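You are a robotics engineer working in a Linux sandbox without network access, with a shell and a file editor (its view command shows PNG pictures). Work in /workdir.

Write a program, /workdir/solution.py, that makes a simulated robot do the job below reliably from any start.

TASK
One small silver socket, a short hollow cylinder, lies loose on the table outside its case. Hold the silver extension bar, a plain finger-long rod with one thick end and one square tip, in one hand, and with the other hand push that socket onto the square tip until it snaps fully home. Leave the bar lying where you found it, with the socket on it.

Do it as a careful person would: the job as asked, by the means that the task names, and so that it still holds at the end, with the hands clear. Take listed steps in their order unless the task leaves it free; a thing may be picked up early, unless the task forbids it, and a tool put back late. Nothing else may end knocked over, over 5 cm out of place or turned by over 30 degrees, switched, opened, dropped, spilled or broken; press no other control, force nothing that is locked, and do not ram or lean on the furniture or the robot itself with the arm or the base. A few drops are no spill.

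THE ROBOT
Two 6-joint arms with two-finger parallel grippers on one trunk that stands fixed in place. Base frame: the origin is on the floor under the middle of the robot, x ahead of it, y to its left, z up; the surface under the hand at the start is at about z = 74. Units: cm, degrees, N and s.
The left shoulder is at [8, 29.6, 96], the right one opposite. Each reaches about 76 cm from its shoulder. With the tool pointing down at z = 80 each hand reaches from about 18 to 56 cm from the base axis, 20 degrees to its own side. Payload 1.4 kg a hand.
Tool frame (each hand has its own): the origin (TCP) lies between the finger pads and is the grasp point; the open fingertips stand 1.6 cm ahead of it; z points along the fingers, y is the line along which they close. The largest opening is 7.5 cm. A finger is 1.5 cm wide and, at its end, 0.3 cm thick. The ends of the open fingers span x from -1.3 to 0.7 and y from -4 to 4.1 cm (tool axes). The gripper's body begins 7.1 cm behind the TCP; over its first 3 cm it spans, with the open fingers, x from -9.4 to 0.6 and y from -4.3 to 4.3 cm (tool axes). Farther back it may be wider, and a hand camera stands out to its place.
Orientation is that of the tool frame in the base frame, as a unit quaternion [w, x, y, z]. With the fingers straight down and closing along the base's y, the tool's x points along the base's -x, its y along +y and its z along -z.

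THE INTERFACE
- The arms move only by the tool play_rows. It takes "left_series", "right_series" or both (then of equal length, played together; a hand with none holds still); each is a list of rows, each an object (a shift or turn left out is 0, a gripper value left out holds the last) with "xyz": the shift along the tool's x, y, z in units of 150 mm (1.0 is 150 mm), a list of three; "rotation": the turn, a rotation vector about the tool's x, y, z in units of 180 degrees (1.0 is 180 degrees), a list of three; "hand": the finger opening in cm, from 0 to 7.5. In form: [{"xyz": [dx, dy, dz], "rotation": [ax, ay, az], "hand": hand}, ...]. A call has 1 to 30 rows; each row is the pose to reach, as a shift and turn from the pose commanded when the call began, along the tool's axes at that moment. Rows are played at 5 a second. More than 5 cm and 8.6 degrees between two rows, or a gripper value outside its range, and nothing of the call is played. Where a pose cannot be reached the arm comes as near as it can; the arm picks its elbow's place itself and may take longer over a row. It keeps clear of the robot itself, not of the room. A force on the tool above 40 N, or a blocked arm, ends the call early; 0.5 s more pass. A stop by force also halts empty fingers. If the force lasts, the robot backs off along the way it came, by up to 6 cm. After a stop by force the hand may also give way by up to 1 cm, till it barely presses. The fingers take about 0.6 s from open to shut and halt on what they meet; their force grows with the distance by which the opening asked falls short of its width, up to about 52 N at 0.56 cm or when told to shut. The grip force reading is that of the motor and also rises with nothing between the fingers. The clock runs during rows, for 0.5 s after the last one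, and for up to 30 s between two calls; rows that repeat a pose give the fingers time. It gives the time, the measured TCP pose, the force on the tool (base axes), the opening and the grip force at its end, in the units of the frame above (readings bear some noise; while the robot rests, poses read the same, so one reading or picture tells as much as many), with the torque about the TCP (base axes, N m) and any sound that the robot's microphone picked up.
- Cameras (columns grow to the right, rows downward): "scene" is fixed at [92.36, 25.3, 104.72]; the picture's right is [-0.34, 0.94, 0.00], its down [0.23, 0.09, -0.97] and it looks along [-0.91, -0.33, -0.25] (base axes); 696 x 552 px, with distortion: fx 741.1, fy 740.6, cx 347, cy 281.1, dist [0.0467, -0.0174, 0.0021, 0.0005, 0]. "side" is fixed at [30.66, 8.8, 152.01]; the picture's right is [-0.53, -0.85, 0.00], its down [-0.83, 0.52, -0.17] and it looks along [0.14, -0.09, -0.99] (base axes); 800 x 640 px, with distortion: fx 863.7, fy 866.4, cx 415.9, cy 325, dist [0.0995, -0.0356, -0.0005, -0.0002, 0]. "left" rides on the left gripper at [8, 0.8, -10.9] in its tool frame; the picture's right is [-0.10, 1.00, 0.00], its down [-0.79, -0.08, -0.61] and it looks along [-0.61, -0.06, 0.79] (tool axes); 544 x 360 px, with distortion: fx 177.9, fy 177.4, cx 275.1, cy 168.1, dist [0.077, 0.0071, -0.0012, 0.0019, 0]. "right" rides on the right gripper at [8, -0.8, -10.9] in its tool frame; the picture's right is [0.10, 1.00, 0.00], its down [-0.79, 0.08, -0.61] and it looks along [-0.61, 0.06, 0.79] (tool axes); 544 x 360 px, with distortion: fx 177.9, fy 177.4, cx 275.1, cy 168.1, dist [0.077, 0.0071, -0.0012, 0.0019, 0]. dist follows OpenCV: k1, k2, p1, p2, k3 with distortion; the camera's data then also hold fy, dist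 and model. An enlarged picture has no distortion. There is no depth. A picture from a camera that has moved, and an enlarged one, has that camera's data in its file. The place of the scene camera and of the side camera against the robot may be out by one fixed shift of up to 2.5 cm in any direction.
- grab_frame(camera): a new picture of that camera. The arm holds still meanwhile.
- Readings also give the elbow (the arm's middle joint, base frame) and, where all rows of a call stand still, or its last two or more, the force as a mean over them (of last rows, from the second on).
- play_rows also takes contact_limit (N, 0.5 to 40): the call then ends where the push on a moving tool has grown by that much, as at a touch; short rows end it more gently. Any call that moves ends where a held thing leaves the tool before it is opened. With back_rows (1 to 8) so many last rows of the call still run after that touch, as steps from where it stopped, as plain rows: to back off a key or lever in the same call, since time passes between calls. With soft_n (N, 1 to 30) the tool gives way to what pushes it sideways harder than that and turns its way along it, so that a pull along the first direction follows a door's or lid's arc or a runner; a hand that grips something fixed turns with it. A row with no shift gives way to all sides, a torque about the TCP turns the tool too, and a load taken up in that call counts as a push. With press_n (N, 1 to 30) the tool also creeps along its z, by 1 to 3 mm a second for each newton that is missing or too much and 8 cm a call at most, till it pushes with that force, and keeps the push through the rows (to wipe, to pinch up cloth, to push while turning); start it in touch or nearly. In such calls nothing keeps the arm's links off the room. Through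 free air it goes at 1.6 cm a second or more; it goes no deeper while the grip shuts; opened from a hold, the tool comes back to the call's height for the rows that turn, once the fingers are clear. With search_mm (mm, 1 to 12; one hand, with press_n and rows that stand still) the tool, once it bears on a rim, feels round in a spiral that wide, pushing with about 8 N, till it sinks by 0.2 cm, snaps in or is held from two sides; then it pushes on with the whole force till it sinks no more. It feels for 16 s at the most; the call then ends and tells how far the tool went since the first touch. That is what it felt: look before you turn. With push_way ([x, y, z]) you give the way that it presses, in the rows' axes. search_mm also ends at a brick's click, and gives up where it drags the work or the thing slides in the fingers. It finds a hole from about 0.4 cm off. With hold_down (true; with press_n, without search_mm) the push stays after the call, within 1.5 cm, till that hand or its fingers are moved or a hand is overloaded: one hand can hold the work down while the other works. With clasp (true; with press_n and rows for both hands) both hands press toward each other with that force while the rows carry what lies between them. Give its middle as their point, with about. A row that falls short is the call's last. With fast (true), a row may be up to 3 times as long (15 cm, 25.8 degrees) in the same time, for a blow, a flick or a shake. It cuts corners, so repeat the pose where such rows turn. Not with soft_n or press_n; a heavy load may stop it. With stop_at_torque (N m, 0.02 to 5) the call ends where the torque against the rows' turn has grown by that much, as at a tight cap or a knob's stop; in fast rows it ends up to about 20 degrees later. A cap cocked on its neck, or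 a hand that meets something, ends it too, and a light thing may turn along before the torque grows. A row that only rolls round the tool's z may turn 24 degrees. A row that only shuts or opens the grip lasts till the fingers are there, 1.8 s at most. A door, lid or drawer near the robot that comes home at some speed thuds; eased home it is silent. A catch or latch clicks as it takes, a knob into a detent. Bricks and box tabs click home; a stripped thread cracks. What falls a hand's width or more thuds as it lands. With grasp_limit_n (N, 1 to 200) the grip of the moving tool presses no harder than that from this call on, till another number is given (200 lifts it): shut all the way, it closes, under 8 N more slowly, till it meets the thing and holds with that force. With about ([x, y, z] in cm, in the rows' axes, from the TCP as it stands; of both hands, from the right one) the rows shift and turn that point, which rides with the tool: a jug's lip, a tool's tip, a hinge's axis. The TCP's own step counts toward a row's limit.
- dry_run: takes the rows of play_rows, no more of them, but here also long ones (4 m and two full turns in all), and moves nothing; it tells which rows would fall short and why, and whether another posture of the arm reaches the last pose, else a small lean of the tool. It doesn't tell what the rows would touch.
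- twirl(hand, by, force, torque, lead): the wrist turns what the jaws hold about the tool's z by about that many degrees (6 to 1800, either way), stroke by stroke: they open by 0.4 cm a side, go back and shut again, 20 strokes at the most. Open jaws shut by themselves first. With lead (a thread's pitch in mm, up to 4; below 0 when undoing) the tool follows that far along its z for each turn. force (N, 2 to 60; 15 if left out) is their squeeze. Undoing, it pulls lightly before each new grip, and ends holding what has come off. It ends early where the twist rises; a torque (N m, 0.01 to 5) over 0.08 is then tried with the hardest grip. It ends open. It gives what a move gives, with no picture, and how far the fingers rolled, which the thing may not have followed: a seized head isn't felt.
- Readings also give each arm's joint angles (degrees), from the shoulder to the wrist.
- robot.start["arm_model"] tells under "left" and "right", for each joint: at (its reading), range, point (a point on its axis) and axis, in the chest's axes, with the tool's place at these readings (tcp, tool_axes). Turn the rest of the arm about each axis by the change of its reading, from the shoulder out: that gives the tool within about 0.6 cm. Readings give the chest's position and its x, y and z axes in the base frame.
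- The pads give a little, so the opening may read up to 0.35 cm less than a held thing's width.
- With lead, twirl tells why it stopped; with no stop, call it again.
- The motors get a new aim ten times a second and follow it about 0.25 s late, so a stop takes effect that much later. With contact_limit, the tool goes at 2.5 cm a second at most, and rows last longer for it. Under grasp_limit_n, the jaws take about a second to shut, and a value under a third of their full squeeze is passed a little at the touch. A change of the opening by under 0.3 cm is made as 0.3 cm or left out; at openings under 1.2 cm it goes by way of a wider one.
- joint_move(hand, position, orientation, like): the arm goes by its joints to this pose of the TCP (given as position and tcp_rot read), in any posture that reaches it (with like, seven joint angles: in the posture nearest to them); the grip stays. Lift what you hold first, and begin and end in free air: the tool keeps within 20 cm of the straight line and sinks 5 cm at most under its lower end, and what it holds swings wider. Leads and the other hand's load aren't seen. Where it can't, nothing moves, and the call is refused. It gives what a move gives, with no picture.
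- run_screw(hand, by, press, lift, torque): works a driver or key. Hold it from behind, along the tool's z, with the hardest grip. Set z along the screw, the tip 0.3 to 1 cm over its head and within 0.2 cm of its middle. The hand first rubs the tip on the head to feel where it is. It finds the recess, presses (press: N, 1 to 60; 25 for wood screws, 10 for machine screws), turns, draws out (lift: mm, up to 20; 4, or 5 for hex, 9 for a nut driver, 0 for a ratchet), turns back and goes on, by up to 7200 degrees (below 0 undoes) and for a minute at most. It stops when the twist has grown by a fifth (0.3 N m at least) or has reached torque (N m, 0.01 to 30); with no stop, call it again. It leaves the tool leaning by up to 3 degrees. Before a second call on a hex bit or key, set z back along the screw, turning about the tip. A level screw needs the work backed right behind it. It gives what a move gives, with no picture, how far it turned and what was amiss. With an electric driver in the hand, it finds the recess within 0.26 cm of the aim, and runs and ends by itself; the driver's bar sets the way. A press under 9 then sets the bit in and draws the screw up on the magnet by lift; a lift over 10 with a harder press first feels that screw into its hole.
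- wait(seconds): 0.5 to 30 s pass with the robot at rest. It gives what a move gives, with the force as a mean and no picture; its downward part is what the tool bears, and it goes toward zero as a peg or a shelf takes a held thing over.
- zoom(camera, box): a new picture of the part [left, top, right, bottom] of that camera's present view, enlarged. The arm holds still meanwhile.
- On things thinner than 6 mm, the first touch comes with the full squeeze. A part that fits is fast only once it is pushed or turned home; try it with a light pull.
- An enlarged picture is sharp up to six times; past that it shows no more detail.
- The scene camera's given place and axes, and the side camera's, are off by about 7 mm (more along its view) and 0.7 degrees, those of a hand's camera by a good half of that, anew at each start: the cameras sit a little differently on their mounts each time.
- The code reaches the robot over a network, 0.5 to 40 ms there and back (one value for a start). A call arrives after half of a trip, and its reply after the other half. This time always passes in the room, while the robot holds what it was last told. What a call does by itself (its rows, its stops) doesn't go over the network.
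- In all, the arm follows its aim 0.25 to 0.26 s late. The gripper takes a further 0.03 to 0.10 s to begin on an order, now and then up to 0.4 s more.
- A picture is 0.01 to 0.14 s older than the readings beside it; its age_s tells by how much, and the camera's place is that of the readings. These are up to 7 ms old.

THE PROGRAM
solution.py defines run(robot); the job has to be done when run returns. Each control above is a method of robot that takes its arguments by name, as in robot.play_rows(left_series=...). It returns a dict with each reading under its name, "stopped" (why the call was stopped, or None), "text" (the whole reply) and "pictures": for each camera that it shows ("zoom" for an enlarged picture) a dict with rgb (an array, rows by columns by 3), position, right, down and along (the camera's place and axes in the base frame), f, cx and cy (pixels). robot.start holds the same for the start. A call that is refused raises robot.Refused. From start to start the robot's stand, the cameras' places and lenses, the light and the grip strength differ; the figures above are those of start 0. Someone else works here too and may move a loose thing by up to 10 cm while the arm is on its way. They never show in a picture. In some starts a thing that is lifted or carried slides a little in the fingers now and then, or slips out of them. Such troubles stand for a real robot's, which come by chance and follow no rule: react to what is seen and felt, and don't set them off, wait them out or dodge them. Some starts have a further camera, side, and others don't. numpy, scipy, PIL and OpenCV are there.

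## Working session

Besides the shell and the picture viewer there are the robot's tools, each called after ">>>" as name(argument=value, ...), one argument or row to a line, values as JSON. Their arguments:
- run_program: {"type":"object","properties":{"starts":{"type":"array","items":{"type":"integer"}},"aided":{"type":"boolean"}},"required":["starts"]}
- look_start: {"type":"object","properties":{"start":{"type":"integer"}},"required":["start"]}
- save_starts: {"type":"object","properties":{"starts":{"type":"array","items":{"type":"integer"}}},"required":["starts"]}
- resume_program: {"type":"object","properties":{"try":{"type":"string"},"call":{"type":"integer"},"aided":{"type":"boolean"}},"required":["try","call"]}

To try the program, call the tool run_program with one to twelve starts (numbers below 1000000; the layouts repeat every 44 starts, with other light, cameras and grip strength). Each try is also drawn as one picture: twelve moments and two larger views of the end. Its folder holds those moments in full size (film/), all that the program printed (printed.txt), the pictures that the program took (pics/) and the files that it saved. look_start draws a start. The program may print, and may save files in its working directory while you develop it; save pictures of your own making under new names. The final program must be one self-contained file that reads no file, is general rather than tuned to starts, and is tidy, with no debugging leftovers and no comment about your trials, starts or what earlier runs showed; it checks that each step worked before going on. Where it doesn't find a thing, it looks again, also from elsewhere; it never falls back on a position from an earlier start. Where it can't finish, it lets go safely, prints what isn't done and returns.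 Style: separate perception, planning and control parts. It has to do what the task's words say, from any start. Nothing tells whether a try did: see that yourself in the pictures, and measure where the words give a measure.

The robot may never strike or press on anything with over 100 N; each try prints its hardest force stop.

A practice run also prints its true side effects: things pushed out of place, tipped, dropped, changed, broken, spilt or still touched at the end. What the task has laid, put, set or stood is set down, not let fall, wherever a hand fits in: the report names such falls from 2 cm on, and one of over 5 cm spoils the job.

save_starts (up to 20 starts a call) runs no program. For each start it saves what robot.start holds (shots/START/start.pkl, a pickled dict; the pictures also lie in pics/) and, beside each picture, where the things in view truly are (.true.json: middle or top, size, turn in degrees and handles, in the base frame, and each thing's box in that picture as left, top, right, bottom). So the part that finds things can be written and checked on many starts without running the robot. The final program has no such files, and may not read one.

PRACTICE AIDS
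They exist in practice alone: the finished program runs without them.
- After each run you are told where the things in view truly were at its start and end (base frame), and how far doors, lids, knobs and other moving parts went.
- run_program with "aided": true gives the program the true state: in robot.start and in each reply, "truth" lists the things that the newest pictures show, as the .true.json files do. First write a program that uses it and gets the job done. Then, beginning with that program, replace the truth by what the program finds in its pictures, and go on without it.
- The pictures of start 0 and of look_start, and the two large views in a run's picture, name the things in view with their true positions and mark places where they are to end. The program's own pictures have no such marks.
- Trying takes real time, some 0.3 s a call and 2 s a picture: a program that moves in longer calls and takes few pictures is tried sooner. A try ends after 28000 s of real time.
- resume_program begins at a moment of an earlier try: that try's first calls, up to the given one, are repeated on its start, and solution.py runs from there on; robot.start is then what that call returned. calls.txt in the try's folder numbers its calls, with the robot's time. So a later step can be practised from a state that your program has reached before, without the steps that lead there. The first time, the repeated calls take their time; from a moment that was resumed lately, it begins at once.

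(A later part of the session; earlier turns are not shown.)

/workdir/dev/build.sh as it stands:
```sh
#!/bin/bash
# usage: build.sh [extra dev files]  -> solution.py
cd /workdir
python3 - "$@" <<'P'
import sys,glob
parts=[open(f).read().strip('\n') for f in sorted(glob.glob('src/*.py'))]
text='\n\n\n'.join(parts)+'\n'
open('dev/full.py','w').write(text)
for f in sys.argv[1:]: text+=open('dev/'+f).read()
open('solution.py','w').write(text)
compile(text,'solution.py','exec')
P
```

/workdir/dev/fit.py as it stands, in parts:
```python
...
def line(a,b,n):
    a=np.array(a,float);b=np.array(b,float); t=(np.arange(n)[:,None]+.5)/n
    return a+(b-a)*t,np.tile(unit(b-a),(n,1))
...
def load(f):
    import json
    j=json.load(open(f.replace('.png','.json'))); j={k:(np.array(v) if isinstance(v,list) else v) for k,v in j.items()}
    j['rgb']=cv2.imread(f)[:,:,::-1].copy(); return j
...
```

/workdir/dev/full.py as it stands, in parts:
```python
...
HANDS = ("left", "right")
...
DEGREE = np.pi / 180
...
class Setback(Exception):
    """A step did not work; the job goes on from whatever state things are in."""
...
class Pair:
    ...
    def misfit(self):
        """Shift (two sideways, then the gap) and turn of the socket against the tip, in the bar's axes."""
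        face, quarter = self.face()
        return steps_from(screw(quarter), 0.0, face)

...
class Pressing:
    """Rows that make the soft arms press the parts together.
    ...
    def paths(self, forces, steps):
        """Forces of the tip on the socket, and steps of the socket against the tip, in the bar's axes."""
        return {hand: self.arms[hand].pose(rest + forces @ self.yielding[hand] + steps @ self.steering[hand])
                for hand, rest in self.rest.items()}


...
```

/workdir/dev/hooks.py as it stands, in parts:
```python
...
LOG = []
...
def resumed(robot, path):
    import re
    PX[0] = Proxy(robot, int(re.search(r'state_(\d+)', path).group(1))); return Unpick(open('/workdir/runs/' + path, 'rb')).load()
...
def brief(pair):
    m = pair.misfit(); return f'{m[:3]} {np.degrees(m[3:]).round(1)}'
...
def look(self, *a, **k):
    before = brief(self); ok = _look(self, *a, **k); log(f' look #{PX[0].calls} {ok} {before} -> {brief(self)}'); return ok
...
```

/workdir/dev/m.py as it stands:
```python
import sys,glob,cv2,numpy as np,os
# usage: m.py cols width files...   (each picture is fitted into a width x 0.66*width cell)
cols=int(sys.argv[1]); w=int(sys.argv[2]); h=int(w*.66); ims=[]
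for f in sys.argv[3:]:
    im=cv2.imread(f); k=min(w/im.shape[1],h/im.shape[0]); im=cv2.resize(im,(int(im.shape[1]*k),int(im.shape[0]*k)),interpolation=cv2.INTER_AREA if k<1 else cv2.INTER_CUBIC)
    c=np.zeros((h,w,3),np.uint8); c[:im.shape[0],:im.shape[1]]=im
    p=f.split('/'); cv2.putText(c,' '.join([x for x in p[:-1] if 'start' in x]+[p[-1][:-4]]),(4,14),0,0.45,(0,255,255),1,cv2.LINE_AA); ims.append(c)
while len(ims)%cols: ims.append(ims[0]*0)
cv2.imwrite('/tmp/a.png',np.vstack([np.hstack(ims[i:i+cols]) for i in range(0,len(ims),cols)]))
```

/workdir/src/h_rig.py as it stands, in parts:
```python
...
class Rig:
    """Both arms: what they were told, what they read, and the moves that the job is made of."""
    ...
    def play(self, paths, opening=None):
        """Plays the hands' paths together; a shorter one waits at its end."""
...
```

```bash
cd /workdir; grep -l search_mm dev/*.py; grep -n search_mm dev/e*.py | cut -c1-260; cat dev/e10.py; for r in runs/01[0-7]*; do echo == $r; head -c 1500 $r/printed.txt; done
```

```text
def run(robot):
    R,P,st=resume_pair(robot,'010_start0',0); sc=st['pictures']['scene']
    poi={'right':at(P.held['right'],[0,0,2.5])}
    R.settle({'right':P.goal(.2)},poi=poi,tol=.08,deg=1.5); print(brief(P))
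    Wb=R.now('left')@P.held['left']; a=Wb[:3,2]
    q={'left':R.joints('left'),'right':R.arm['right'].ik(P.goal(-.05),R.q('right'))[0]}
    J={h:contact_jac(R,P,h,q[h])[0] for h in HANDS}; bias={'left':np.radians([0,0,0,.5,0,0]),'right':np.zeros(6)}
    def pose(h,f): return R.arm[h].fk(q[h]+bias[h]+J[h][:3].T@(Wb[:3,:3]@f*(1 if h=='left' else -1))/KP)
    R.go({'right':pose('right',[0,0,0])},step=.1); print('touch',brief(P))
    F=2.
    R.go({h:pose(h,[0,0,F]) for h in HANDS},step=.3); print('load',brief(P))
    for k in range(40):
        t=(k+np.arange(1,4)/3)*np.pi/2; r=.3+t*.025
        rr=R.play({h:[pose(h,[x*np.cos(u),x*np.sin(u),F]) for u,x in zip(t,r)] for h in HANDS}); print(k,round(r[-1],2),brief(P),extra(rr))
        if P.relative({h:R.now(h) for h in HANDS})[2,3]<-.35: break
    zoom_at(robot,'scene',sc,at(Wb,[0,0,7.])-[0,0,1],6)
    P.look(tag='p'); robot.wait(seconds=.5); save(R,P,q=q)
== runs/010_start0
phi 72.19154754685752 [[37.64  4.81 79.5  23.46  0.   -3.23]] 37.40128569287358
20 every row is in reach
30 every row is in reach
40 every row is in reach
45 every row is in reach
50 every row is in reach
60 every row is in reach
a scores [0.62, 0.66, 0.42, 0.56] rel [-0.83 -0.29  8.05]+-[0.07 0.09 0.32] tilt [0.4 1.1] roll -2.2 skew [-0.16 -1.08 -0.76] [-2.1 -0.5 -0.1]
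g5 scores [0.62, 0.62, 0.41, 0.55] rel [ 0.05 -0.04  5.43]+-[0.04 0.05 0.13] tilt [ 0.  -0.2] roll 0.2 skew [-0.04 -1.36 -0.95] [-1.  -1.   0.2]
g1.5 scores [0.56, 0.59, 0.48, 0.54] rel [ 0.22 -0.04  2.22]+-[0.03 0.04 0.1 ] tilt [0.1 0.2] roll -0.3 skew [ 0.06 -1.46 -0.98] [-1.  -0.9  0.1]
[-0.   -0.18 -0.05  0.57 -0.01 -0.26] [ 0.04  0.2  -0.16  0.38  0.11  0.06]
[ 0.16  0.26 -0.52  0.6   0.34  0.3 ] [0.01 0.18 0.04 0.08 0.03 0.09]
[-0.28  0.73  0.22 -0.42 -0.13 -0.07] [-0.14  0.11  0.09 -0.05 -0.05 -0.02]
[ 0.17 -0.56  0.38  0.36  0.1   0.33] [-0.01  0.14 -0.1   0.49 -0.07  0.02]
[-0.24  0.3  -0.05  0.33 -0.2  -0.31] [ 0.04  0.13  0.07  0.45 -0.03  0.01]
[0.14 0.1  0.35 0.05 0.09 0.24] [0.04 0.19 0.43 0.25 0.13 0.05]
[-0.32 -0.24  0.12  0.57 -0.24 -0.17] [-0.1   0.24  0.19 -0.23 -0.03  0.03]
[ 0.2   0.3   0.18 -0.32  0.23  0.33] [ 0.11  0.42 -0.01  0.3  -0.15  0.11]
d scores [0.54, 0.6, 0.49, 0.56] rel [-0.52 -0.29  1.5 ]+-[0.03 0.04 0.1 ] tilt [0.3 0.1] roll -0.5 skew [ 0.18 -1.48 -0.95] [-1.  -1.1  0.2]
settle [[0.53, 0.5], [0.24, 1.1], [0.12, 1.1], [0.34, 1.0], [0.1, 0.9], [0.23, 1.0], [0.16, 0.7], [0.04,== runs/011_start0
settle [[0.25, 0.7], [0.21, 0.4], [0.08, 0.5], [0.13, 0.5], [0.29, 0.7], [0.24, 0.6], [0.2, 0.6], [0.02, 0.4]]
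[ 0.02 -0.01  0.42] tilt [ 0.  -0.3] roll 0.4
0.3 [-0.16  0.02  0.27] tilt [ 0.2 -0.3] roll 0.2 [-0.2   0.35 -0.48  0.75 -0.58 -0.33] [ 0.35  0.05 -0.01 -0.52  0.69  0.27] [-0.7  1.1] []
0.6 [-0.27  0.09 -0.05] tilt [ 0.2 -0.3] roll 0.2 [-0.19  0.35 -0.47  0.75 -0.58 -0.33] [ 0.25  0.19 -0.23 -0.5   0.64  0.29] [-0.9  1.8] []
1 [-0.33  0.04 -0.09] tilt [0.  0.3] roll 0.2 [-0.19  0.35 -0.46  0.7  -0.58 -0.33] [ 0.45  0.35 -0.56 -0.46  0.17  0.26] [-1.   2.7] []
1.5 [-0.33  0.07 -0.14] tilt [0.1 1.3] roll 0.0 [-0.17  0.34 -0.45  0.69 -0.94 -0.35] [ 0.66  0.47 -0.8  -0.52 -0.36  0.37] [-1.2  3.9] []
2 [-0.27  0.03 -0.19] tilt [0.4 2.5] roll -0.2 [-0.08  0.21 -0.45  0.29 -1.49 -0.36] [ 0.66  0.22 -0.56 -0.92 -0.88  0.19] [-2.1  4.1] []
2.5 [-0.27  0.06 -0.23] tilt [0.4 3.5] roll -0.1 [-0.07  0.19 -0.44  0.01 -1.76 -0.38] [ 0.73  0.47 -0.93 -1.   -1.49  0.07] [-1.9  4.6] []
3 [-0.29  0.06 -0.23] tilt [0.7 4.5] roll -0.3 [ 0.02  0.2  -0.45 -0.29 -2.26 -0.35] [ 0.94  0.44 -1.02 -1.16 -1.73  0.17] [-2.4  5. ] []
4 [-0.26  0.06 -0.29] tilt [1.1 6.4] roll -0.5 [ 0.22  0.16 -0.44 -0.79 -3.17 -0.32] [ 1.22  0.34 -1.08 -1.47 -2.53  0.12] [-3.5  6.2] []
5 [-0.29  0.01 -0.32] tilt [1.5 8.4] roll -0.8 [ 0.36  0.22 -0.51 -1.29 -3.97 -0.36] [ 1.54  0.4  -1.21 -2.12 -3.21  0.18] [-4.1  7.4] []
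p scores [0.52, 0.55, 0.52, 0.4] rel [-0.22  0.01 -0.28]+-[0.03 0.04 0.11] tilt [1.4 8.6] rol== runs/012_start0
== runs/013_start0
go [-0.19  0.4  -0.53  0.79 -0.61 -0.34] [-0.33 -0.61  0.4  -0.25 -0.48 -0.58] [-0.08  0.1  -0.36]
wait [-0.19  0.4  -0.53  0.79 -0.61 -0.34] [-0.32 -0.58  0.36 -0.22 -0.48 -0.57] [-0.08  0.09 -0.35]
wait [-0.19  0.4  -0.53  0.79 -0.61 -0.34] [-0.32 -0.58  0.36 -0.22 -0.48 -0.57] [-0.08  0.09 -0.35]
wait [-0.19  0.4  -0.53  0.79 -0.61 -0.34] [-0.34 -0.5   0.36 -0.23 -0.48 -0.6 ] [-0.08  0.12 -0.3 ]
same [-0.19  0.4  -0.53  0.79 -0.61 -0.34] [-0.34 -0.5   0.36 -0.23 -0.48 -0.6 ] [-0.08  0.12 -0.3 ]
same [-0.19  0.39 -0.53  0.8  -0.61 -0.34] [-0.34 -0.5   0.35 -0.23 -0.48 -0.6 ] [-0.08  0.11 -0.3 ]
same [-0.19  0.37 -0.52  0.77 -0.58 -0.35] [-0.34 -0.5   0.34 -0.24 -0.47 -0.54] [-0.09  0.11 -0.3 ]
same [-0.19  0.37 -0.52  0.77 -0.58 -0.35] [-0.34 -0.5   0.34 -0.24 -0.47 -0.54] [-0.09  0.11 -0.3 ]
same6 [-0.19  0.35 -0.47  0.75 -0.59 -0.35] [-0.33 -0.45  0.31 -0.26 -0.48 -0.54] [-0.09  0.1  -0.3 ]
same6 [-0.19  0.35 -0.47  0.75 -0.59 -0.35] [-0.33 -0.45  0.31 -0.26 -0.48 -0.54] [-0.09  0.1  -0.3 ]
same6 [-0.2   0.35 -0.47  0.75 -0.59 -0.35] [-0.32 -0.43  0.27 -0.23 -0.48 -0.53] [-0.09  0.09 -0.3 ]
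tiny [-0.2   0.35 -0.47  0.75 -0.59 -0.35] [-0.32 -0.44  0.27 -0.25 -0.45 -0.53] [-0.09  0.09 -0.3 ]
tiny [-0.2   0.35 -0.47  0.75 -0.59 -0.35] [-0.33 -0.43  0.27 -0.25 -0.45 -0.53] [-0.1   0.09 -0.3 ]
tiny [-0.2   0.35 -0.47  0.75 -0.59 -0.35] [-0.32 -0.43  0.26 -0.25 -0.45 -0.53] [-0.1   0.08 -0.3 ]
tiny [-0.2   0.35 -0.47  0.75 -0.59 -0.35] [-0.32 -0.43  0.26 -0.25 -0.45 -0.53] [-0.== runs/014_start0
[ 0.   -0.    0.26] tilt [-0.2 -0.1] roll -0.0
touch [-0.14  0.    0.13] tilt [ 0. -0.] roll -0.3
load [-0.2   0.05 -0.19] tilt [ 0.1 -0.5] roll -0.3
0 0.34 [-0.18  0.02 -0.19] tilt [-0.  -0.4] roll -0.3 []
1 0.38 [-0.12  0.05 -0.22] tilt [-0.1 -0.5] roll -0.3 []
2 0.42 [-0.16  0.1  -0.21] tilt [ 0.  -0.6] roll -0.5 []
3 0.46 [-0.19  0.06 -0.25] tilt [-0.  -0.6] roll -0.5 []
4 0.5 [-0.1   0.03 -0.21] tilt [-0.  -0.4] roll -0.4 []
5 0.54 [-0.03  0.02 -0.19] tilt [ 0.2 -0.4] roll -0.2 []
6 0.57 [-0.1   0.08 -0.2 ] tilt [ 0.2 -0.4] roll -0.4 []
7 0.61 [-0.15  0.06 -0.23] tilt [ 0.1 -0.4] roll -0.4 []
8 0.65 [-0.13 -0.02 -0.21] tilt [ 0.3 -0.3] roll -0.3 []
9 0.69 [-0.09  0.01 -0.18] tilt [ 0.2 -0.3] roll -0.1 []
10 0.73 [ 0.    0.12 -0.22] tilt [ 0.3 -0.3] roll -0.0 []
11 0.77 [-0.18  0.15 -0.22] tilt [ 0.1 -0.4] roll -0.4 []
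12 0.81 [-0.11  0.03 -0.23] tilt [ 0.2 -0.5] roll -0.3 []
13 0.85 [-0.    0.04 -0.38] tilt [ 0.4 -0.8] roll -0.1 []
p scores [0.54, 0.6, 0.52, 0.51] rel [ 0.03  0.02 -0.28]+-[0.03 0.04 0.11] tilt [ 0.3 -0.6] roll -0.4 skew [ 0.28 -1.58 -0.98] [-1.2 -1.1  0.1]
== runs/015_start0
2 [ 0.    0.03 -0.32] tilt [ 0.1 -0.5] roll -0.3 [ 0.18 -0.01  0.37 -0.43 -0.25  0.28] [ 0.24 -0.04  0.12  0.04 -0.57  0.05] [-2.2  0.8] []
3 [ 0.    0.04 -0.39] tilt [ 0.2 -0.9] roll -0.5 [ 0.2   0.01  0.34 -0.47 -0.27  0.01] [ 0.25 -0.04  0.11  0.02 -0.68  0.08] [-2.6  3.1] []
4 [-0.02  0.07 -0.53] tilt [ 0.2 -1.2] roll -0.4 [ 0.19 -0.    0.3  -0.47 -0.34  0.02] [ 0.33 -0.04  0.09 -0.07 -0.78  0.05] [-4.1  3.6] []
6 [-0.02  0.1  -0.72] tilt [-0.1 -1.4] roll -0.3 [ 0.23  0.01  0.19 -0.66 -0.46  0.19] [ 0.34 -0.04  0.07 -0.29 -0.87  0.06] [-6.   5.4] []
8 [ 0.    0.08 -0.97] tilt [-0.1 -2.1] roll -0.3 [ 0.31  0.02  0.2  -0.79 -0.64  0.1 ] [ 0.41  0.02 -0.02 -0.37 -1.18  0.11] [-7.2  6.5] []
10 [-0.    0.13 -1.12] tilt [-0.1 -2.4] roll -0.3 [ 0.31 -0.03  0.1  -0.79 -0.64 -0.1 ] [ 0.49 -0.04  0.01 -0.57 -1.19  0.09] [-7.6  8.4] []
12 [ 0.02  0.14 -1.29] tilt [-0.2 -2.6] roll -0.1 [ 0.37 -0.04  0.04 -0.9  -0.72  0.1 ] [ 0.53 -0.03  0.01 -0.78 -1.29  0.05] [-11.9   9.9] []
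15 [ 0.01  0.18 -1.54] tilt [-0.3 -3.1] roll 0.0 [ 0.36 -0.07 -0.02 -1.   -0.9   0.08] [ 0.65 -0.05 -0.02 -0.99 -1.4   0.09] [-11.7  12.7] []
18 [ 0.05  0.24 -2.1 ] tilt [-0.7 -4.1] roll 0.5 [ 0.49 -0.04 -0.18 -1.3  -1.32  0.51] [ 0.74 -0.04 -0.07 -1.46 -1.99  0.18] [-16.   15.1] ['heard: snap']
STOP stopped in row 7 (right hand): the arm was blocked; the commanded pose is now the measured one
21 [ 0.03  0.01 -0.83] tilt [ 1.2 -0.4] roll 0.1 [ 0.52  0.03 -0.29  0.51  0.24  0.19] [ 1.02  0.02  0.02 -0.28  0.11 -== runs/016_start0
10 10 [-0.01  0.13 -1.11] tilt [-0.1 -2.5] roll -0.3 [-8.6  9.3] [] 179.0
0 8 [ 0.04  0.   -0.35] tilt [-0.1 -0.6] roll -0.1 [0.5 0.6] [] 181.1
-1.5 -1 [ 0.03 -0.01 -0.06] tilt [-0.3 -0. ] roll -0.1 [ 2.8 -0.8] [] 182.3
14 14 [ 0.06  0.18 -1.45] tilt [-0.2 -2.9] roll -0.1 [-13.1  12.1] [] 184.6
15 15 [ 0.04  0.17 -1.52] tilt [-0.2 -3.1] roll -0.1 [-12.8  12. ] [] 185.8
16 16 [ 0.04  0.18 -1.6 ] tilt [-0.3 -3.3] roll -0.1 [-13.2  13. ] [] 186.9
17 17 [-0.04  0.2  -0.05] tilt [1.5 0.9] roll -1.1 [-1.1  0.3] ['stops so far: 1', 'stopped in row 3 (right hand): the arm was blocked; the commanded pose is now the measured one'] 188.5
Traceback (most recent call last):
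  File "solution.py", line 563, in run
    seq([20,23,20,16,12,8,4,2,2],True)
    ~~~^^^^^^^^^^^^^^^^^^^^^^^^^^^^^^^
  File "solution.py", line 560, in seq
    r=R.play({h:[pose(h,[0,0,F]) for F in Fs] for h in HANDS}); print(Fs[-1],max(Fs),brief(P),np.round([Wb[:3,2]@r[h+'_wrist_force'] for h in HANDS],1),extra(r),r['clock'])
  File "solution.py", line 81, in play
    r=s.robot.play_rows(**args,**kw)
Refused: row 1 == runs/017_start0
2 20 15 [-0.06  0.08 -1.12] tilt [-0.2 -2.5] roll 0.4 [-1.1 -0.4] ['heard: snap'] 180.4
2 26 19 [-0.03  0.08 -1.14] tilt [-0.4 -2.5] roll 0.0 [-1.1  0.3] [] 184.9
-2 -2 3 [-0.   -0.01 -0.52] tilt [-0.4 -1.2] roll 0.2 [ 2.1 -1.2] [] 186.0
-4 -4 3 [-0.02  0.   -0.37] tilt [-0.2 -1. ] roll -0.0 [ 3.6 -4.1] [] 187.1
-6 -6 3 [ 0.03  0.03 -0.19] tilt [-0.2 -0.4] roll -0.1 [ 6.5 -6.8] [] 188.2
0 0 4 [-0.02  0.04 -0.65] tilt [-0.4 -1.7] roll 0.1 [ 0.4 -1.6] [] 189.6
2 20 27 [-0.06  0.11 -1.14] tilt [-0.2 -2.4] roll -0.0 [0.4 0.7] [] 195.5
2 20 27 [-0.06  0.11 -1.15] tilt [-0.2 -2.2] roll 0.1 [0.1 0.7] [] 201.5
2 22 27 [-0.01  0.09 -1.15] tilt [-0.2 -2. ] roll 0.2 [-2.4  0.8] [] 207.4
2 26 27 [-0.06  0.08 -1.01] tilt [-0.3 -2.2] roll -0.1 [-0.6  0.7] [] 213.3
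p scores [0.51, 0.61, 0.44, 0.46] rel [-0.01  0.02 -1.01]+-[0.04 0.04 0.12] tilt [-0.1 -2. ] roll -0.1 skew [ 0.36 -1.54 -0.97] [-1.4 -1.2  0.2]
```

```bash
cd /workdir; cat > dev/x2.py <<'E'
def run(robot):
    job, pair = resumed(robot, '020_start2/state_94_engage.pkl'); rig = job.rig; pair.covariance = (pair.covariance + pair.covariance.T) / 2
    for h in HANDS: rig.lag[h] = np.outer([-1, 1], Rig.FRICTION)
    pr = Pressing(rig, pair); aim = -pair.misfit()
    cur = np.zeros(9)
    def go(name, F, shift, tilt, n, gap=0., roll=0.):
        nonlocal cur
        new = np.r_[F, aim + np.r_[shift, shift, gap, -tilt * DEGREE, tilt * DEGREE, roll * DEGREE]]
        P = cur + np.outer(np.arange(1, n + 1) / n, new - cur); cur = new
        rig.play(pr.paths(P[:, :3], P[:, 3:])); m = pair.misfit()
        if name: print(name, brief(pair))
        if np.abs(m[:2]).max() > .9: raise Setback('skid')
        return m
    T = 8.5; N = 2.5
    for k in range(4):
        go('near', [0, 0, 0], .3, T, 6, gap=1.)
        go('touch', [0, 0, 0], .3, T, 3)
        m = go('load', [0, 0, N], .3, T, 4)
        if np.abs(m[:2] - .3).max() < .17: break
        aim[:2] += .3 - m[:2]
    pair.look(); print(LOG[-1])
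    for f in (1., 1.5, 2., 2.5): go(f'x{f}', [f, 0, N], 0, T, 2)
    for f in (1., 1.5, 2., 2.5): go(f'y{f}', [.6, f, N], 0, T, 2)
    go('xx', [2.5, 1., N], 0, T, 3); go('yy', [1., 2.5, N], 0, T, 3); go('xy', [1., 1., N], 0, T, 3)
    pair.look(); print(LOG[-1])
    for t in (6, 4, 2, 0): go(f't{t}', [1., 1., 3.5], 0, t, 3)
    go('F6', [0, 0, 6], 0, 0, 3); go('F2', [0, 0, 2], 0, 0, 3)
    pair.look(); print(LOG[-1])
E
dev/build.sh hooks.py x2.py
```

```text
(no output)
```

>>> resume_program(
  try="020_start2",
  call=94,
)

```text
start 2: the program ran to its end; ended at 136 s after 29 calls; force stops 0; side effects: extension bar was pushed out of place; extension bar is still touched; socket is still touched; picture: runs/023_start2/film.png
truly, at the start (base frame, cm): extension bar middle [53.0, -3.8, 74.7], turned 0.0 degrees; 10 mm socket middle [49.7, -10.0, 74.8], turned -90.0 degrees; 2.1 mm hex key middle [59.8, -24.6, 74.4], turned -170.0 degrees; 3 mm hex key middle [61.7, -20.9, 75.7], turned -74.0 degrees; 2.5 mm hex key middle [61.7, -21.5, 75.7], turned -74.0 degrees; 2.2 mm hex key middle [61.6, -22.0, 75.7], turned -74.0 degrees; 2 mm hex key middle [61.7, -22.2, 75.7], turned -74.0 degrees; 1.5 mm hex key middle [61.8, -22.6, 75.7], turned -74.0 degrees; 1.3 mm hex key middle [61.8, -22.9, 75.7], turned -74.0 degrees; 4 mm hex key middle [60.8, -24.0, 74.2], turned 8.0 degrees; hex key holder middle [63.0, -20.3, 74.9], turned -74.0 degrees; 4.5 mm hex key middle [62.7, -21.6, 75.2], turned -74.0 degrees; 5 mm hex key middle [62.8, -20.9, 75.2], turned -74.0 degrees; 6 mm hex key middle [62.8, -20.0, 75.2], turned -74.0 degrees; 3.5 mm hex key middle [62.8, -22.8, 75.2], turned -74.0 degrees; wall switch middle [53.7, -42.1, 75.6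], turned -98.0 degrees
truly, at the end (base frame, cm): extension bar middle [36.5, 7.1, 77.7], turned 17.0 degrees; 10 mm socket middle [37.9, 2.7, 77.7], turned 19.0 degrees; multimeter dial middle [63.6, 26.0, 77.9], turned to -60.0 degrees (shut -60.0, open 60.0); 3 mm hex key middle [61.7, -20.9, 75.7], turned -74.0 degrees; 6 mm hex key middle [62.8, -20.0, 75.2], turned -74.0 degrees; 2.5 mm hex key middle [61.7, -21.5, 75.7], turned -74.0 degrees; multimeter middle [65.0, 26.0, 75.7], turned -90.0 degrees; 2.2 mm hex key middle [61.6, -22.0, 75.7], turned -74.0 degrees; 5 mm hex key middle [62.8, -20.9, 75.2], turned -74.0 degrees; hex key holder middle [63.0, -20.3, 74.9], turned -74.0 degrees; 2 mm hex key middle [61.7, -22.2, 75.7], turned -74.0 degrees; 2.1 mm hex key middle [59.8, -24.6, 74.4], turned -170.0 degrees; 4.5 mm hex key middle [62.7, -21.6, 75.2], turned -74.0 degrees; 1.5 mm hex key middle [61.8, -22.6, 75.7], turned -74.0 degrees; 1.3 mm hex key middle [61.8, -22.9, 75.7], turned -74.0 degrees; 3.5 mm hex key middle [62.8, -22.8, 75.2], turned -74.0 degrees
truly, parts that move: multimeter dial turns from -60 (shut) to 60 (open) degrees: -60 at the start, -60 to -60 on the way, -60 at the end
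near [-0.4  -0.2   1.66] [-8.2  8.4 -1.2]
touch [-0.29 -0.08  0.55] [-8.2  9.2 -0.9]
load [-0.53  0.01  0.12] [-7.5  9.  -1.3]
near [0.58 0.35 1.11] [-8.2  9.1 -0.9]
touch [0.46 0.28 0.67] [-8.   9.5 -0.9]
load [ 0.23  0.46 -0.11] [-7.3  9.1 -1.5]
 look #102 False [ 0.23  0.46 -0.11] [-7.3  9.1 -1.5] -> [ 0.18  0.41 -0.16] [-7.6  8.9 -0.8]
x1.0 [ 0.06  0.39 -0.17] [-7.5  8.9 -0.9]
x1.5 [ 0.04  0.37 -0.23] [-7.5  9.  -1. ]
x2.0 [-0.15  0.38 -0.17] [-7.5  9.  -1.3]
x2.5 [-0.23  0.42 -0.17] [-7.6  8.8 -1.2]
y1.0 [-0.03  0.29 -0.15] [-7.7  8.9 -1.1]
y1.5 [ 0.03  0.09 -0.15] [-7.3  9.  -0.6]
y2.0 [ 0.07 -0.04 -0.13] [-7.5  8.9 -0.3]
y2.5 [ 0.05 -0.06 -0.13] [-7.4  8.9 -0.3]
xx [-0.24  0.03 -0.37] [-7.2  8.8 -0.8]
yy [-0.09 -0.07 -0.31] [-7.2  8.8 -0.6]
xy [-0.07 -0.   -0.34] [-7.4  8.7 -0.5]
 look #115 True [-0.07 -0.   -0.34] [-7.4  8.7 -0.5] -> [-0.03  0.06 -0.03] [-7.6  8.2  0. ]
t6 [-0.06  0.05 -0.1 ] [-6.1  6.1 -0.3]
t4 [-0.08  0.07 -0.13] [-4.1  4.5 -0.2]
t2 [-0.08  0.1  -0.19] [-2.1  2.  -0.5]
t0 [-0.13  0.11 -0.2 ] [-0.4  0.2 -0.7]
F6 [ 0.04  0.17 -0.42] [ 0.8 -0.2 -0.2]
F2 [-0.15  0.19 -0.1 ] [ 0.3 -0.3 -0.5]
 look #123 False [-0.15  0.19 -0.1 ] [ 0.3 -0.3 -0.5] -> [0.13 1.5  0.45] [13.2 -5.4 -1.5]
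```

```bash
cd /workdir; ls runs/023_start2; cat runs/023_start2/log.txt | cut -c1-150; python3 dev/m.py 2 800 runs/023_start2/o*.jpg
```

```text
calls.txt
film
film.png
log.txt
o101.jpg
o102.jpg
o114.jpg
o115.jpg
o122.jpg
o123.jpg
pics
printed.txt
solution.py
  fit #101 bar 0.54 roll 0 d [-0.01  0.    0.01] [-0.2 -0.1 -0.3]
  fit #101 bar 0.56 roll 0 d [-0.01  0.    0.04] [ 0.1  0.2 -0.6]
  fit #102 socket 0.61 roll 0 d [ 0.    0.   -0.01] [-0.1 -0.  -0. ]
  fit #102 socket 0.62 roll 0 d [ 0.    0.   -0.05] [-0.3  0.1  0. ]
  fit #102 bar 0.26 roll 0 d [-0.08 -0.03  0.  ] [-0.1  0.1 -0.2]
  fit #101 socket 0.41 roll 0 d [ 0.01 -0.07 -0.04] [-0.1 -0.1  0.6]
 look #102 False [ 0.23  0.46 -0.11] [-7.3  9.1 -1.5] -> [ 0.18  0.41 -0.16] [-7.6  8.9 -0.8]
  fit #114 bar 0.57 roll 0 d [ 0.   -0.    0.01] [ 0.1 -0.2 -0.4]
  fit #114 bar 0.59 roll 0 d [ 0.   -0.    0.01] [ 0.4  0.  -0.3]
  fit #115 socket 0.58 roll 0 d [-0.    0.02 -0.01] [-0.1 -0.1  0.1]
  fit #115 socket 0.61 roll 0 d [-0.    0.02 -0.01] [-0.5  2.1  0. ]
  fit #115 bar 0.29 roll 0 d [-0.06  0.07  0.01] [-0.2  0.4 -0.1]
  fit #114 socket 0.43 roll 0 d [-0.03  0.14  0.1 ] [-0.  -0.2  0.2]
 look #115 True [-0.07 -0.   -0.34] [-7.4  8.7 -0.5] -> [-0.03  0.06 -0.03] [-7.6  8.2  0. ]
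  fit #122 bar 0.60 roll 0 d [ 0.   -0.    0.02] [ 0.3 -0.3  0.1]
  fit #122 bar 0.60 roll 0 d [ 0.   -0.    0.02] [ 0.6 -0.3  0.3]
  fit #123 socket 0.15 roll 0 d [0.02 0.   0.05] [ 0.6  0.1 -0.7]
  fit #123 socket 0.41 roll 0 d [-0.08  0.82 -0.07] [-12.4  -5.5   2. ]
  fit #123 bar 0.00 roll 0 d [0. 0. 0.] [ 0. -0. -0.]
  fit #122 socket 0.17 roll 0 d [ 0.16 -0.06 -0.03] [-0.3 -0.2  0.3]
 look #123 False [-0.15  0.19 -0.1 ] [ 0.3 -0.3 -0.5] -> [0.13 1.5  0.45] [13.2 -5.4 -1.5]
```

View /tmp/a.png

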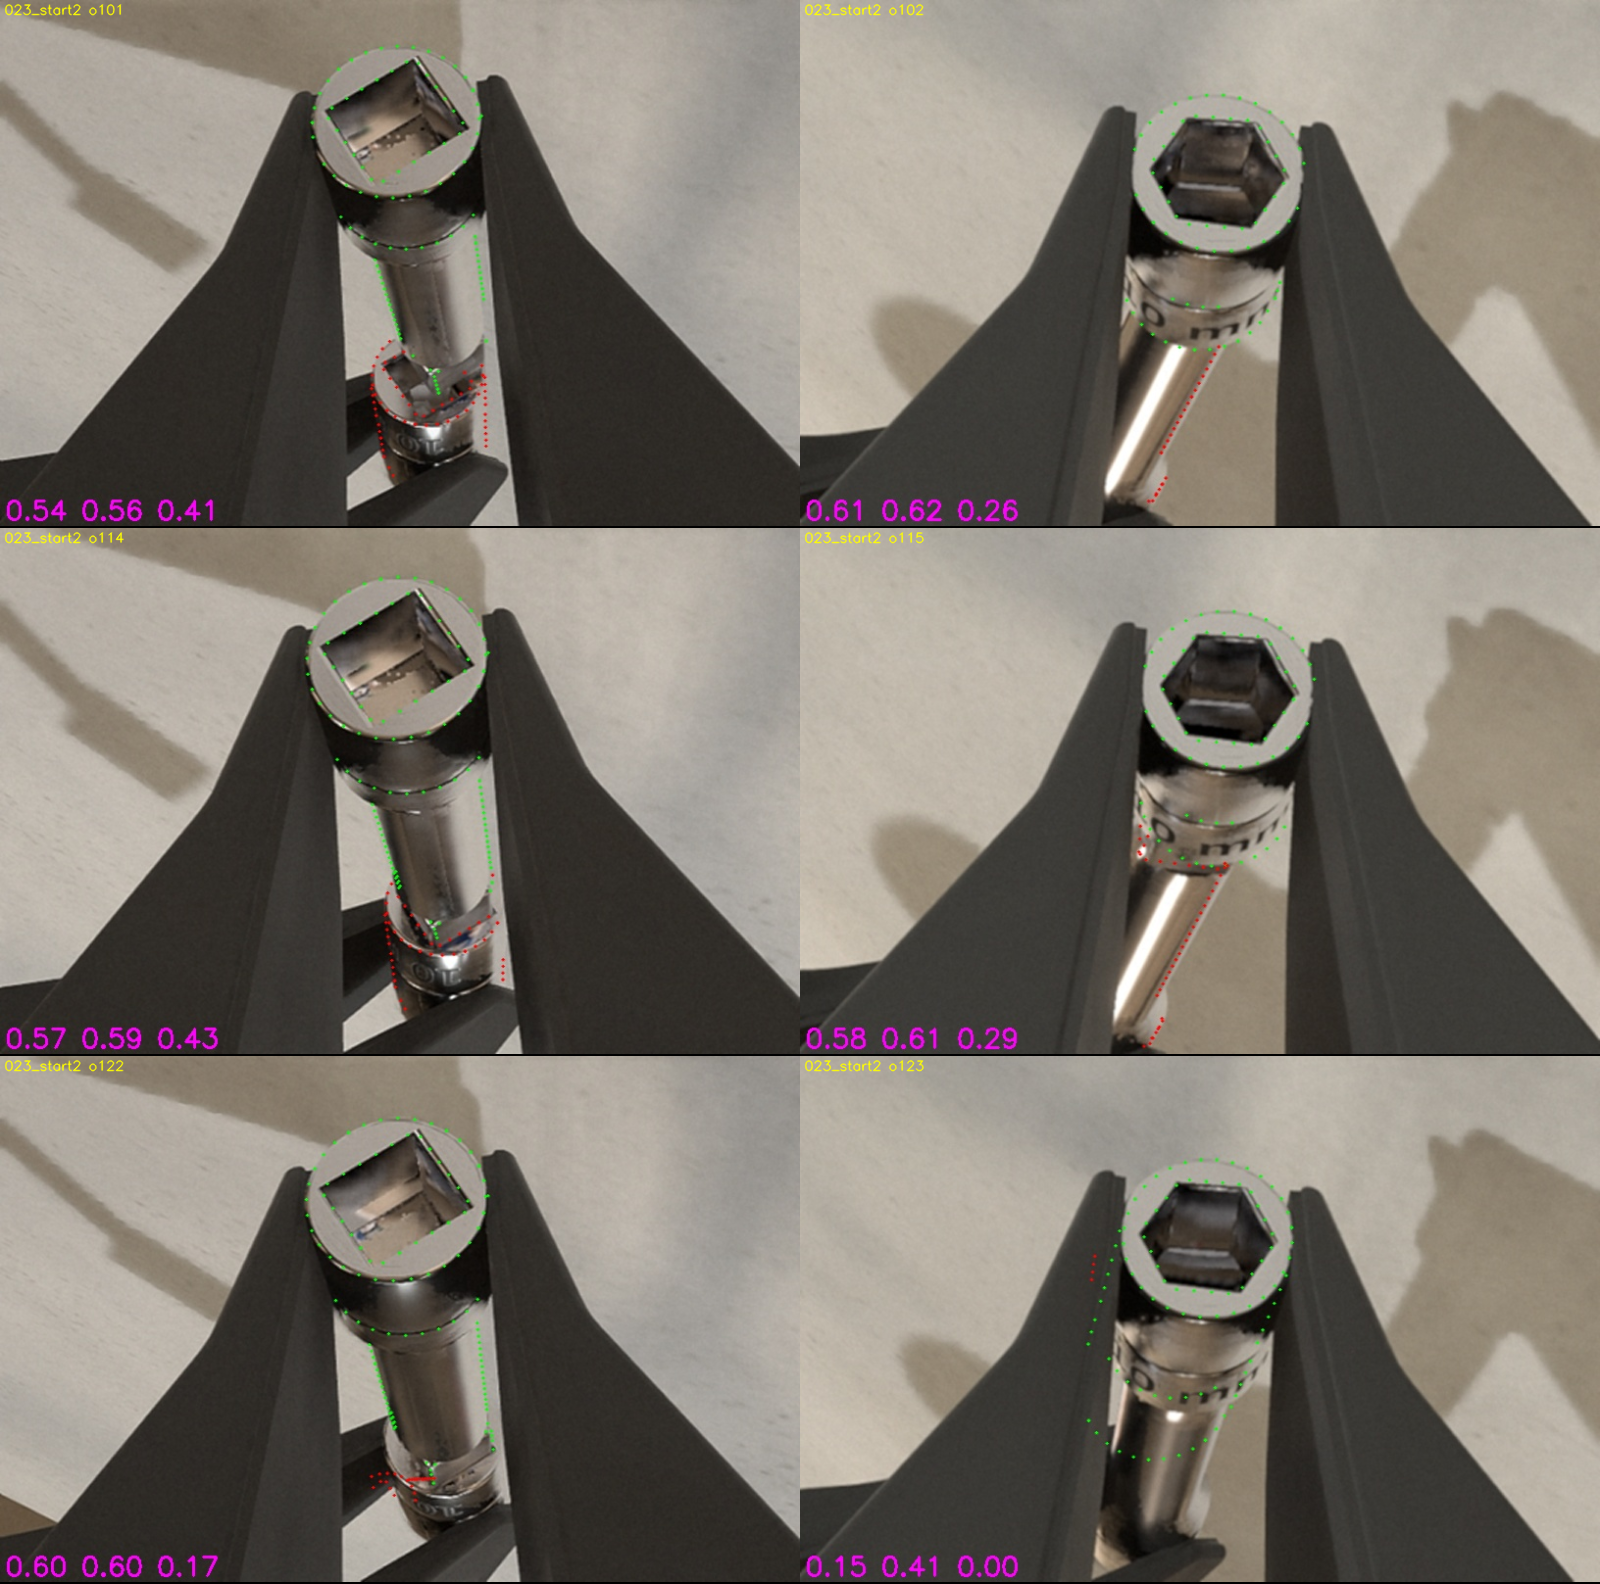

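```bash
cd /workdir; ls runs/023_start2/pics | head -20; cat > /tmp/reg.py <<'E'
import sys,json,cv2,numpy as np,glob
fs=sys.argv[1:]; out=[]
ref=json.load(open(fs[0].replace('.png','.json')))
for f in fs:
    j=json.load(open(f.replace('.png','.json'))); im=cv2.imread(f); s=ref['f']/j['f']
    M=np.array([[s,0,ref['cx']-s*j['cx']],[0,s,ref['cy']-s*j['cy']]])*2.5; M[:,2]-=[330,0]
    print(f,j['f'],j['cx'],j['cy'])
    o=cv2.warpAffine(im,M,(700,900),flags=cv2.INTER_CUBIC)
    for y in range(0,900,100): cv2.line(o,(0,y),(700,y),(0,255,0),1)
    for x in range(0,700,100): cv2.line(o,(x,0),(x,900),(0,255,0),1)
    out.append(o)
cv2.imwrite('/tmp/a.png',np.hstack(out))
E
python3 /tmp/reg.py $(ls runs/023_start2/pics/*zoom*.png | tail -3 | sed -n '1p;3p'); tail -12 runs/023_start2/calls.txt | cut -c1-200
```

```text
113_zoom.json
113_zoom.png
121_zoom.json
121_zoom.png
122_zoom.json
122_zoom.png
136_zoom.json
136_zoom.png
137_zoom.json
137_zoom.png
145_zoom.json
145_zoom.png
146_zoom.json
146_zoom.png
runs/023_start2/pics/137_zoom.png 1061.3 288.9 210.5
runs/023_start2/pics/146_zoom.png 1062.8 274.9 224.8
112 127.2 s play_rows
113 128.3 s play_rows
114 128.3 s zoom
115 128.3 s zoom
116 129.9 s play_rows
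117 131.0 s play_rows
118 132.1 s play_rows
119 133.2 s play_rows
120 134.4 s play_rows
121 135.5 s play_rows
122 135.5 s zoom
123 135.5 s zoom
```

View /tmp/a.png

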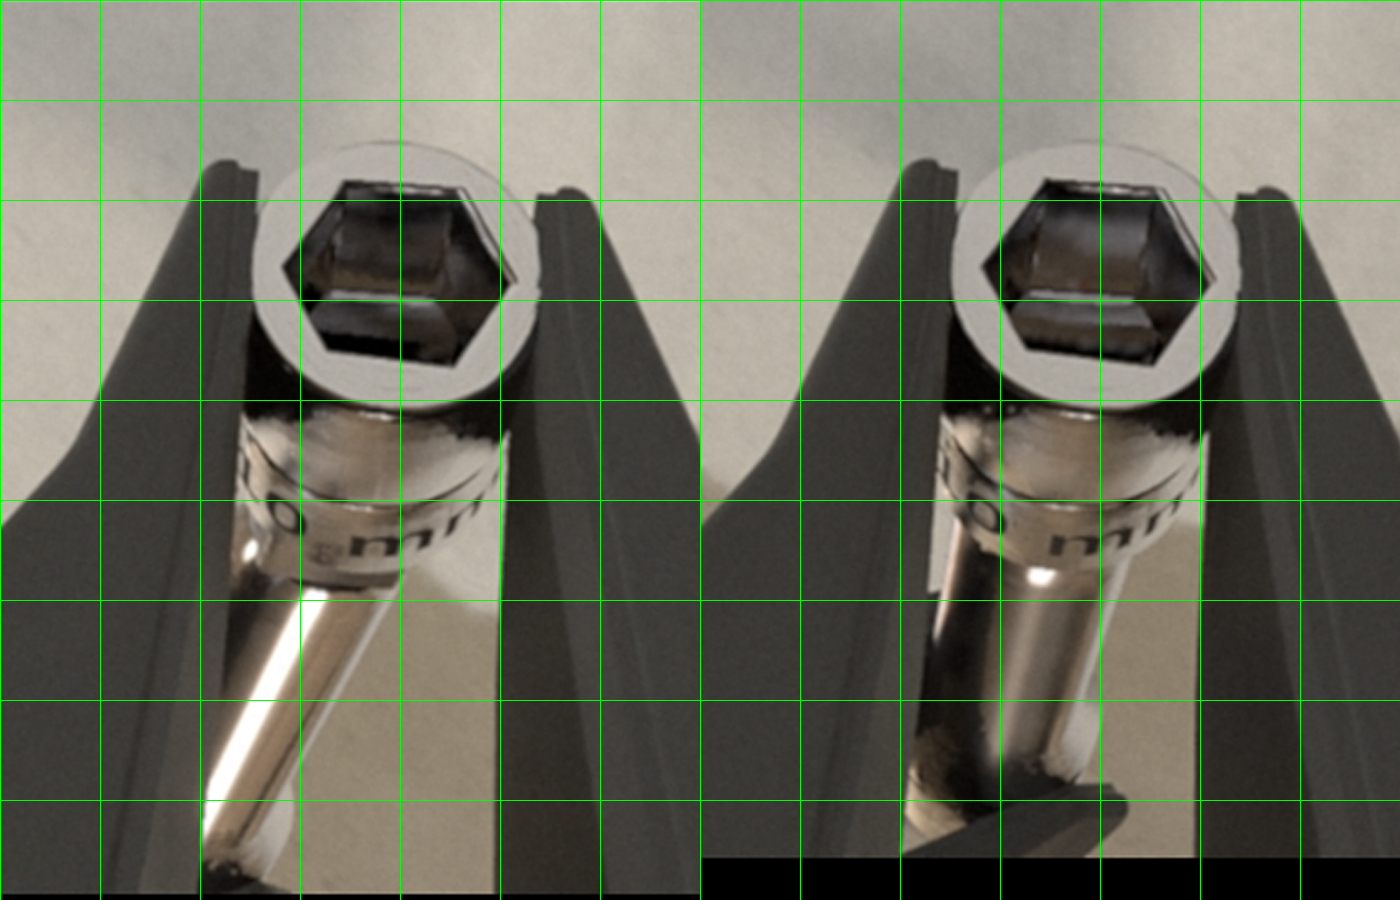

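```bash
cd /workdir; cat > /tmp/c.py <<'E'
import sys
src=open('/workdir/dev/full.py').read()+open('/workdir/dev/hooks.py').read()
exec(src)
class R: start=None; Refused=Exception
job,pair=resumed(R(),'020_start2/state_94_engage.pkl')
C=pair.covariance; print(np.abs(C-C.T).max()); np.set_printoptions(precision=2,suppress=False); print(np.linalg.eigvalsh((C+C.T)/2)); np.set_printoptions(precision=3,suppress=True); print(np.sqrt(np.abs(np.diag(C))))
print(pair.things[1].held)
E
cd /tmp && python3 /tmp/c.py
```

```text
4.9439619065339e-17
[6.09e-06 1.04e-05 1.95e-05 2.15e-05 2.37e-05 2.51e-05 1.31e-04 1.44e-04 1.54e-04 1.60e-04 2.07e-04 2.86e-04 4.06e-04 4.55e-04 5.64e-04 1.52e-03 3.05e-03 1.28e-02]
[0.029 0.013 0.044 0.014 0.004 0.009 0.029 0.013 0.043 0.018 0.006 0.012 0.026 0.107 0.031 0.007 0.015 0.005]
[[-0.524  0.002 -0.852  0.504]
 [-0.002 -1.    -0.001  0.   ]
 [-0.852  0.001  0.524  0.866]
 [ 0.     0.     0.     1.   ]]
```

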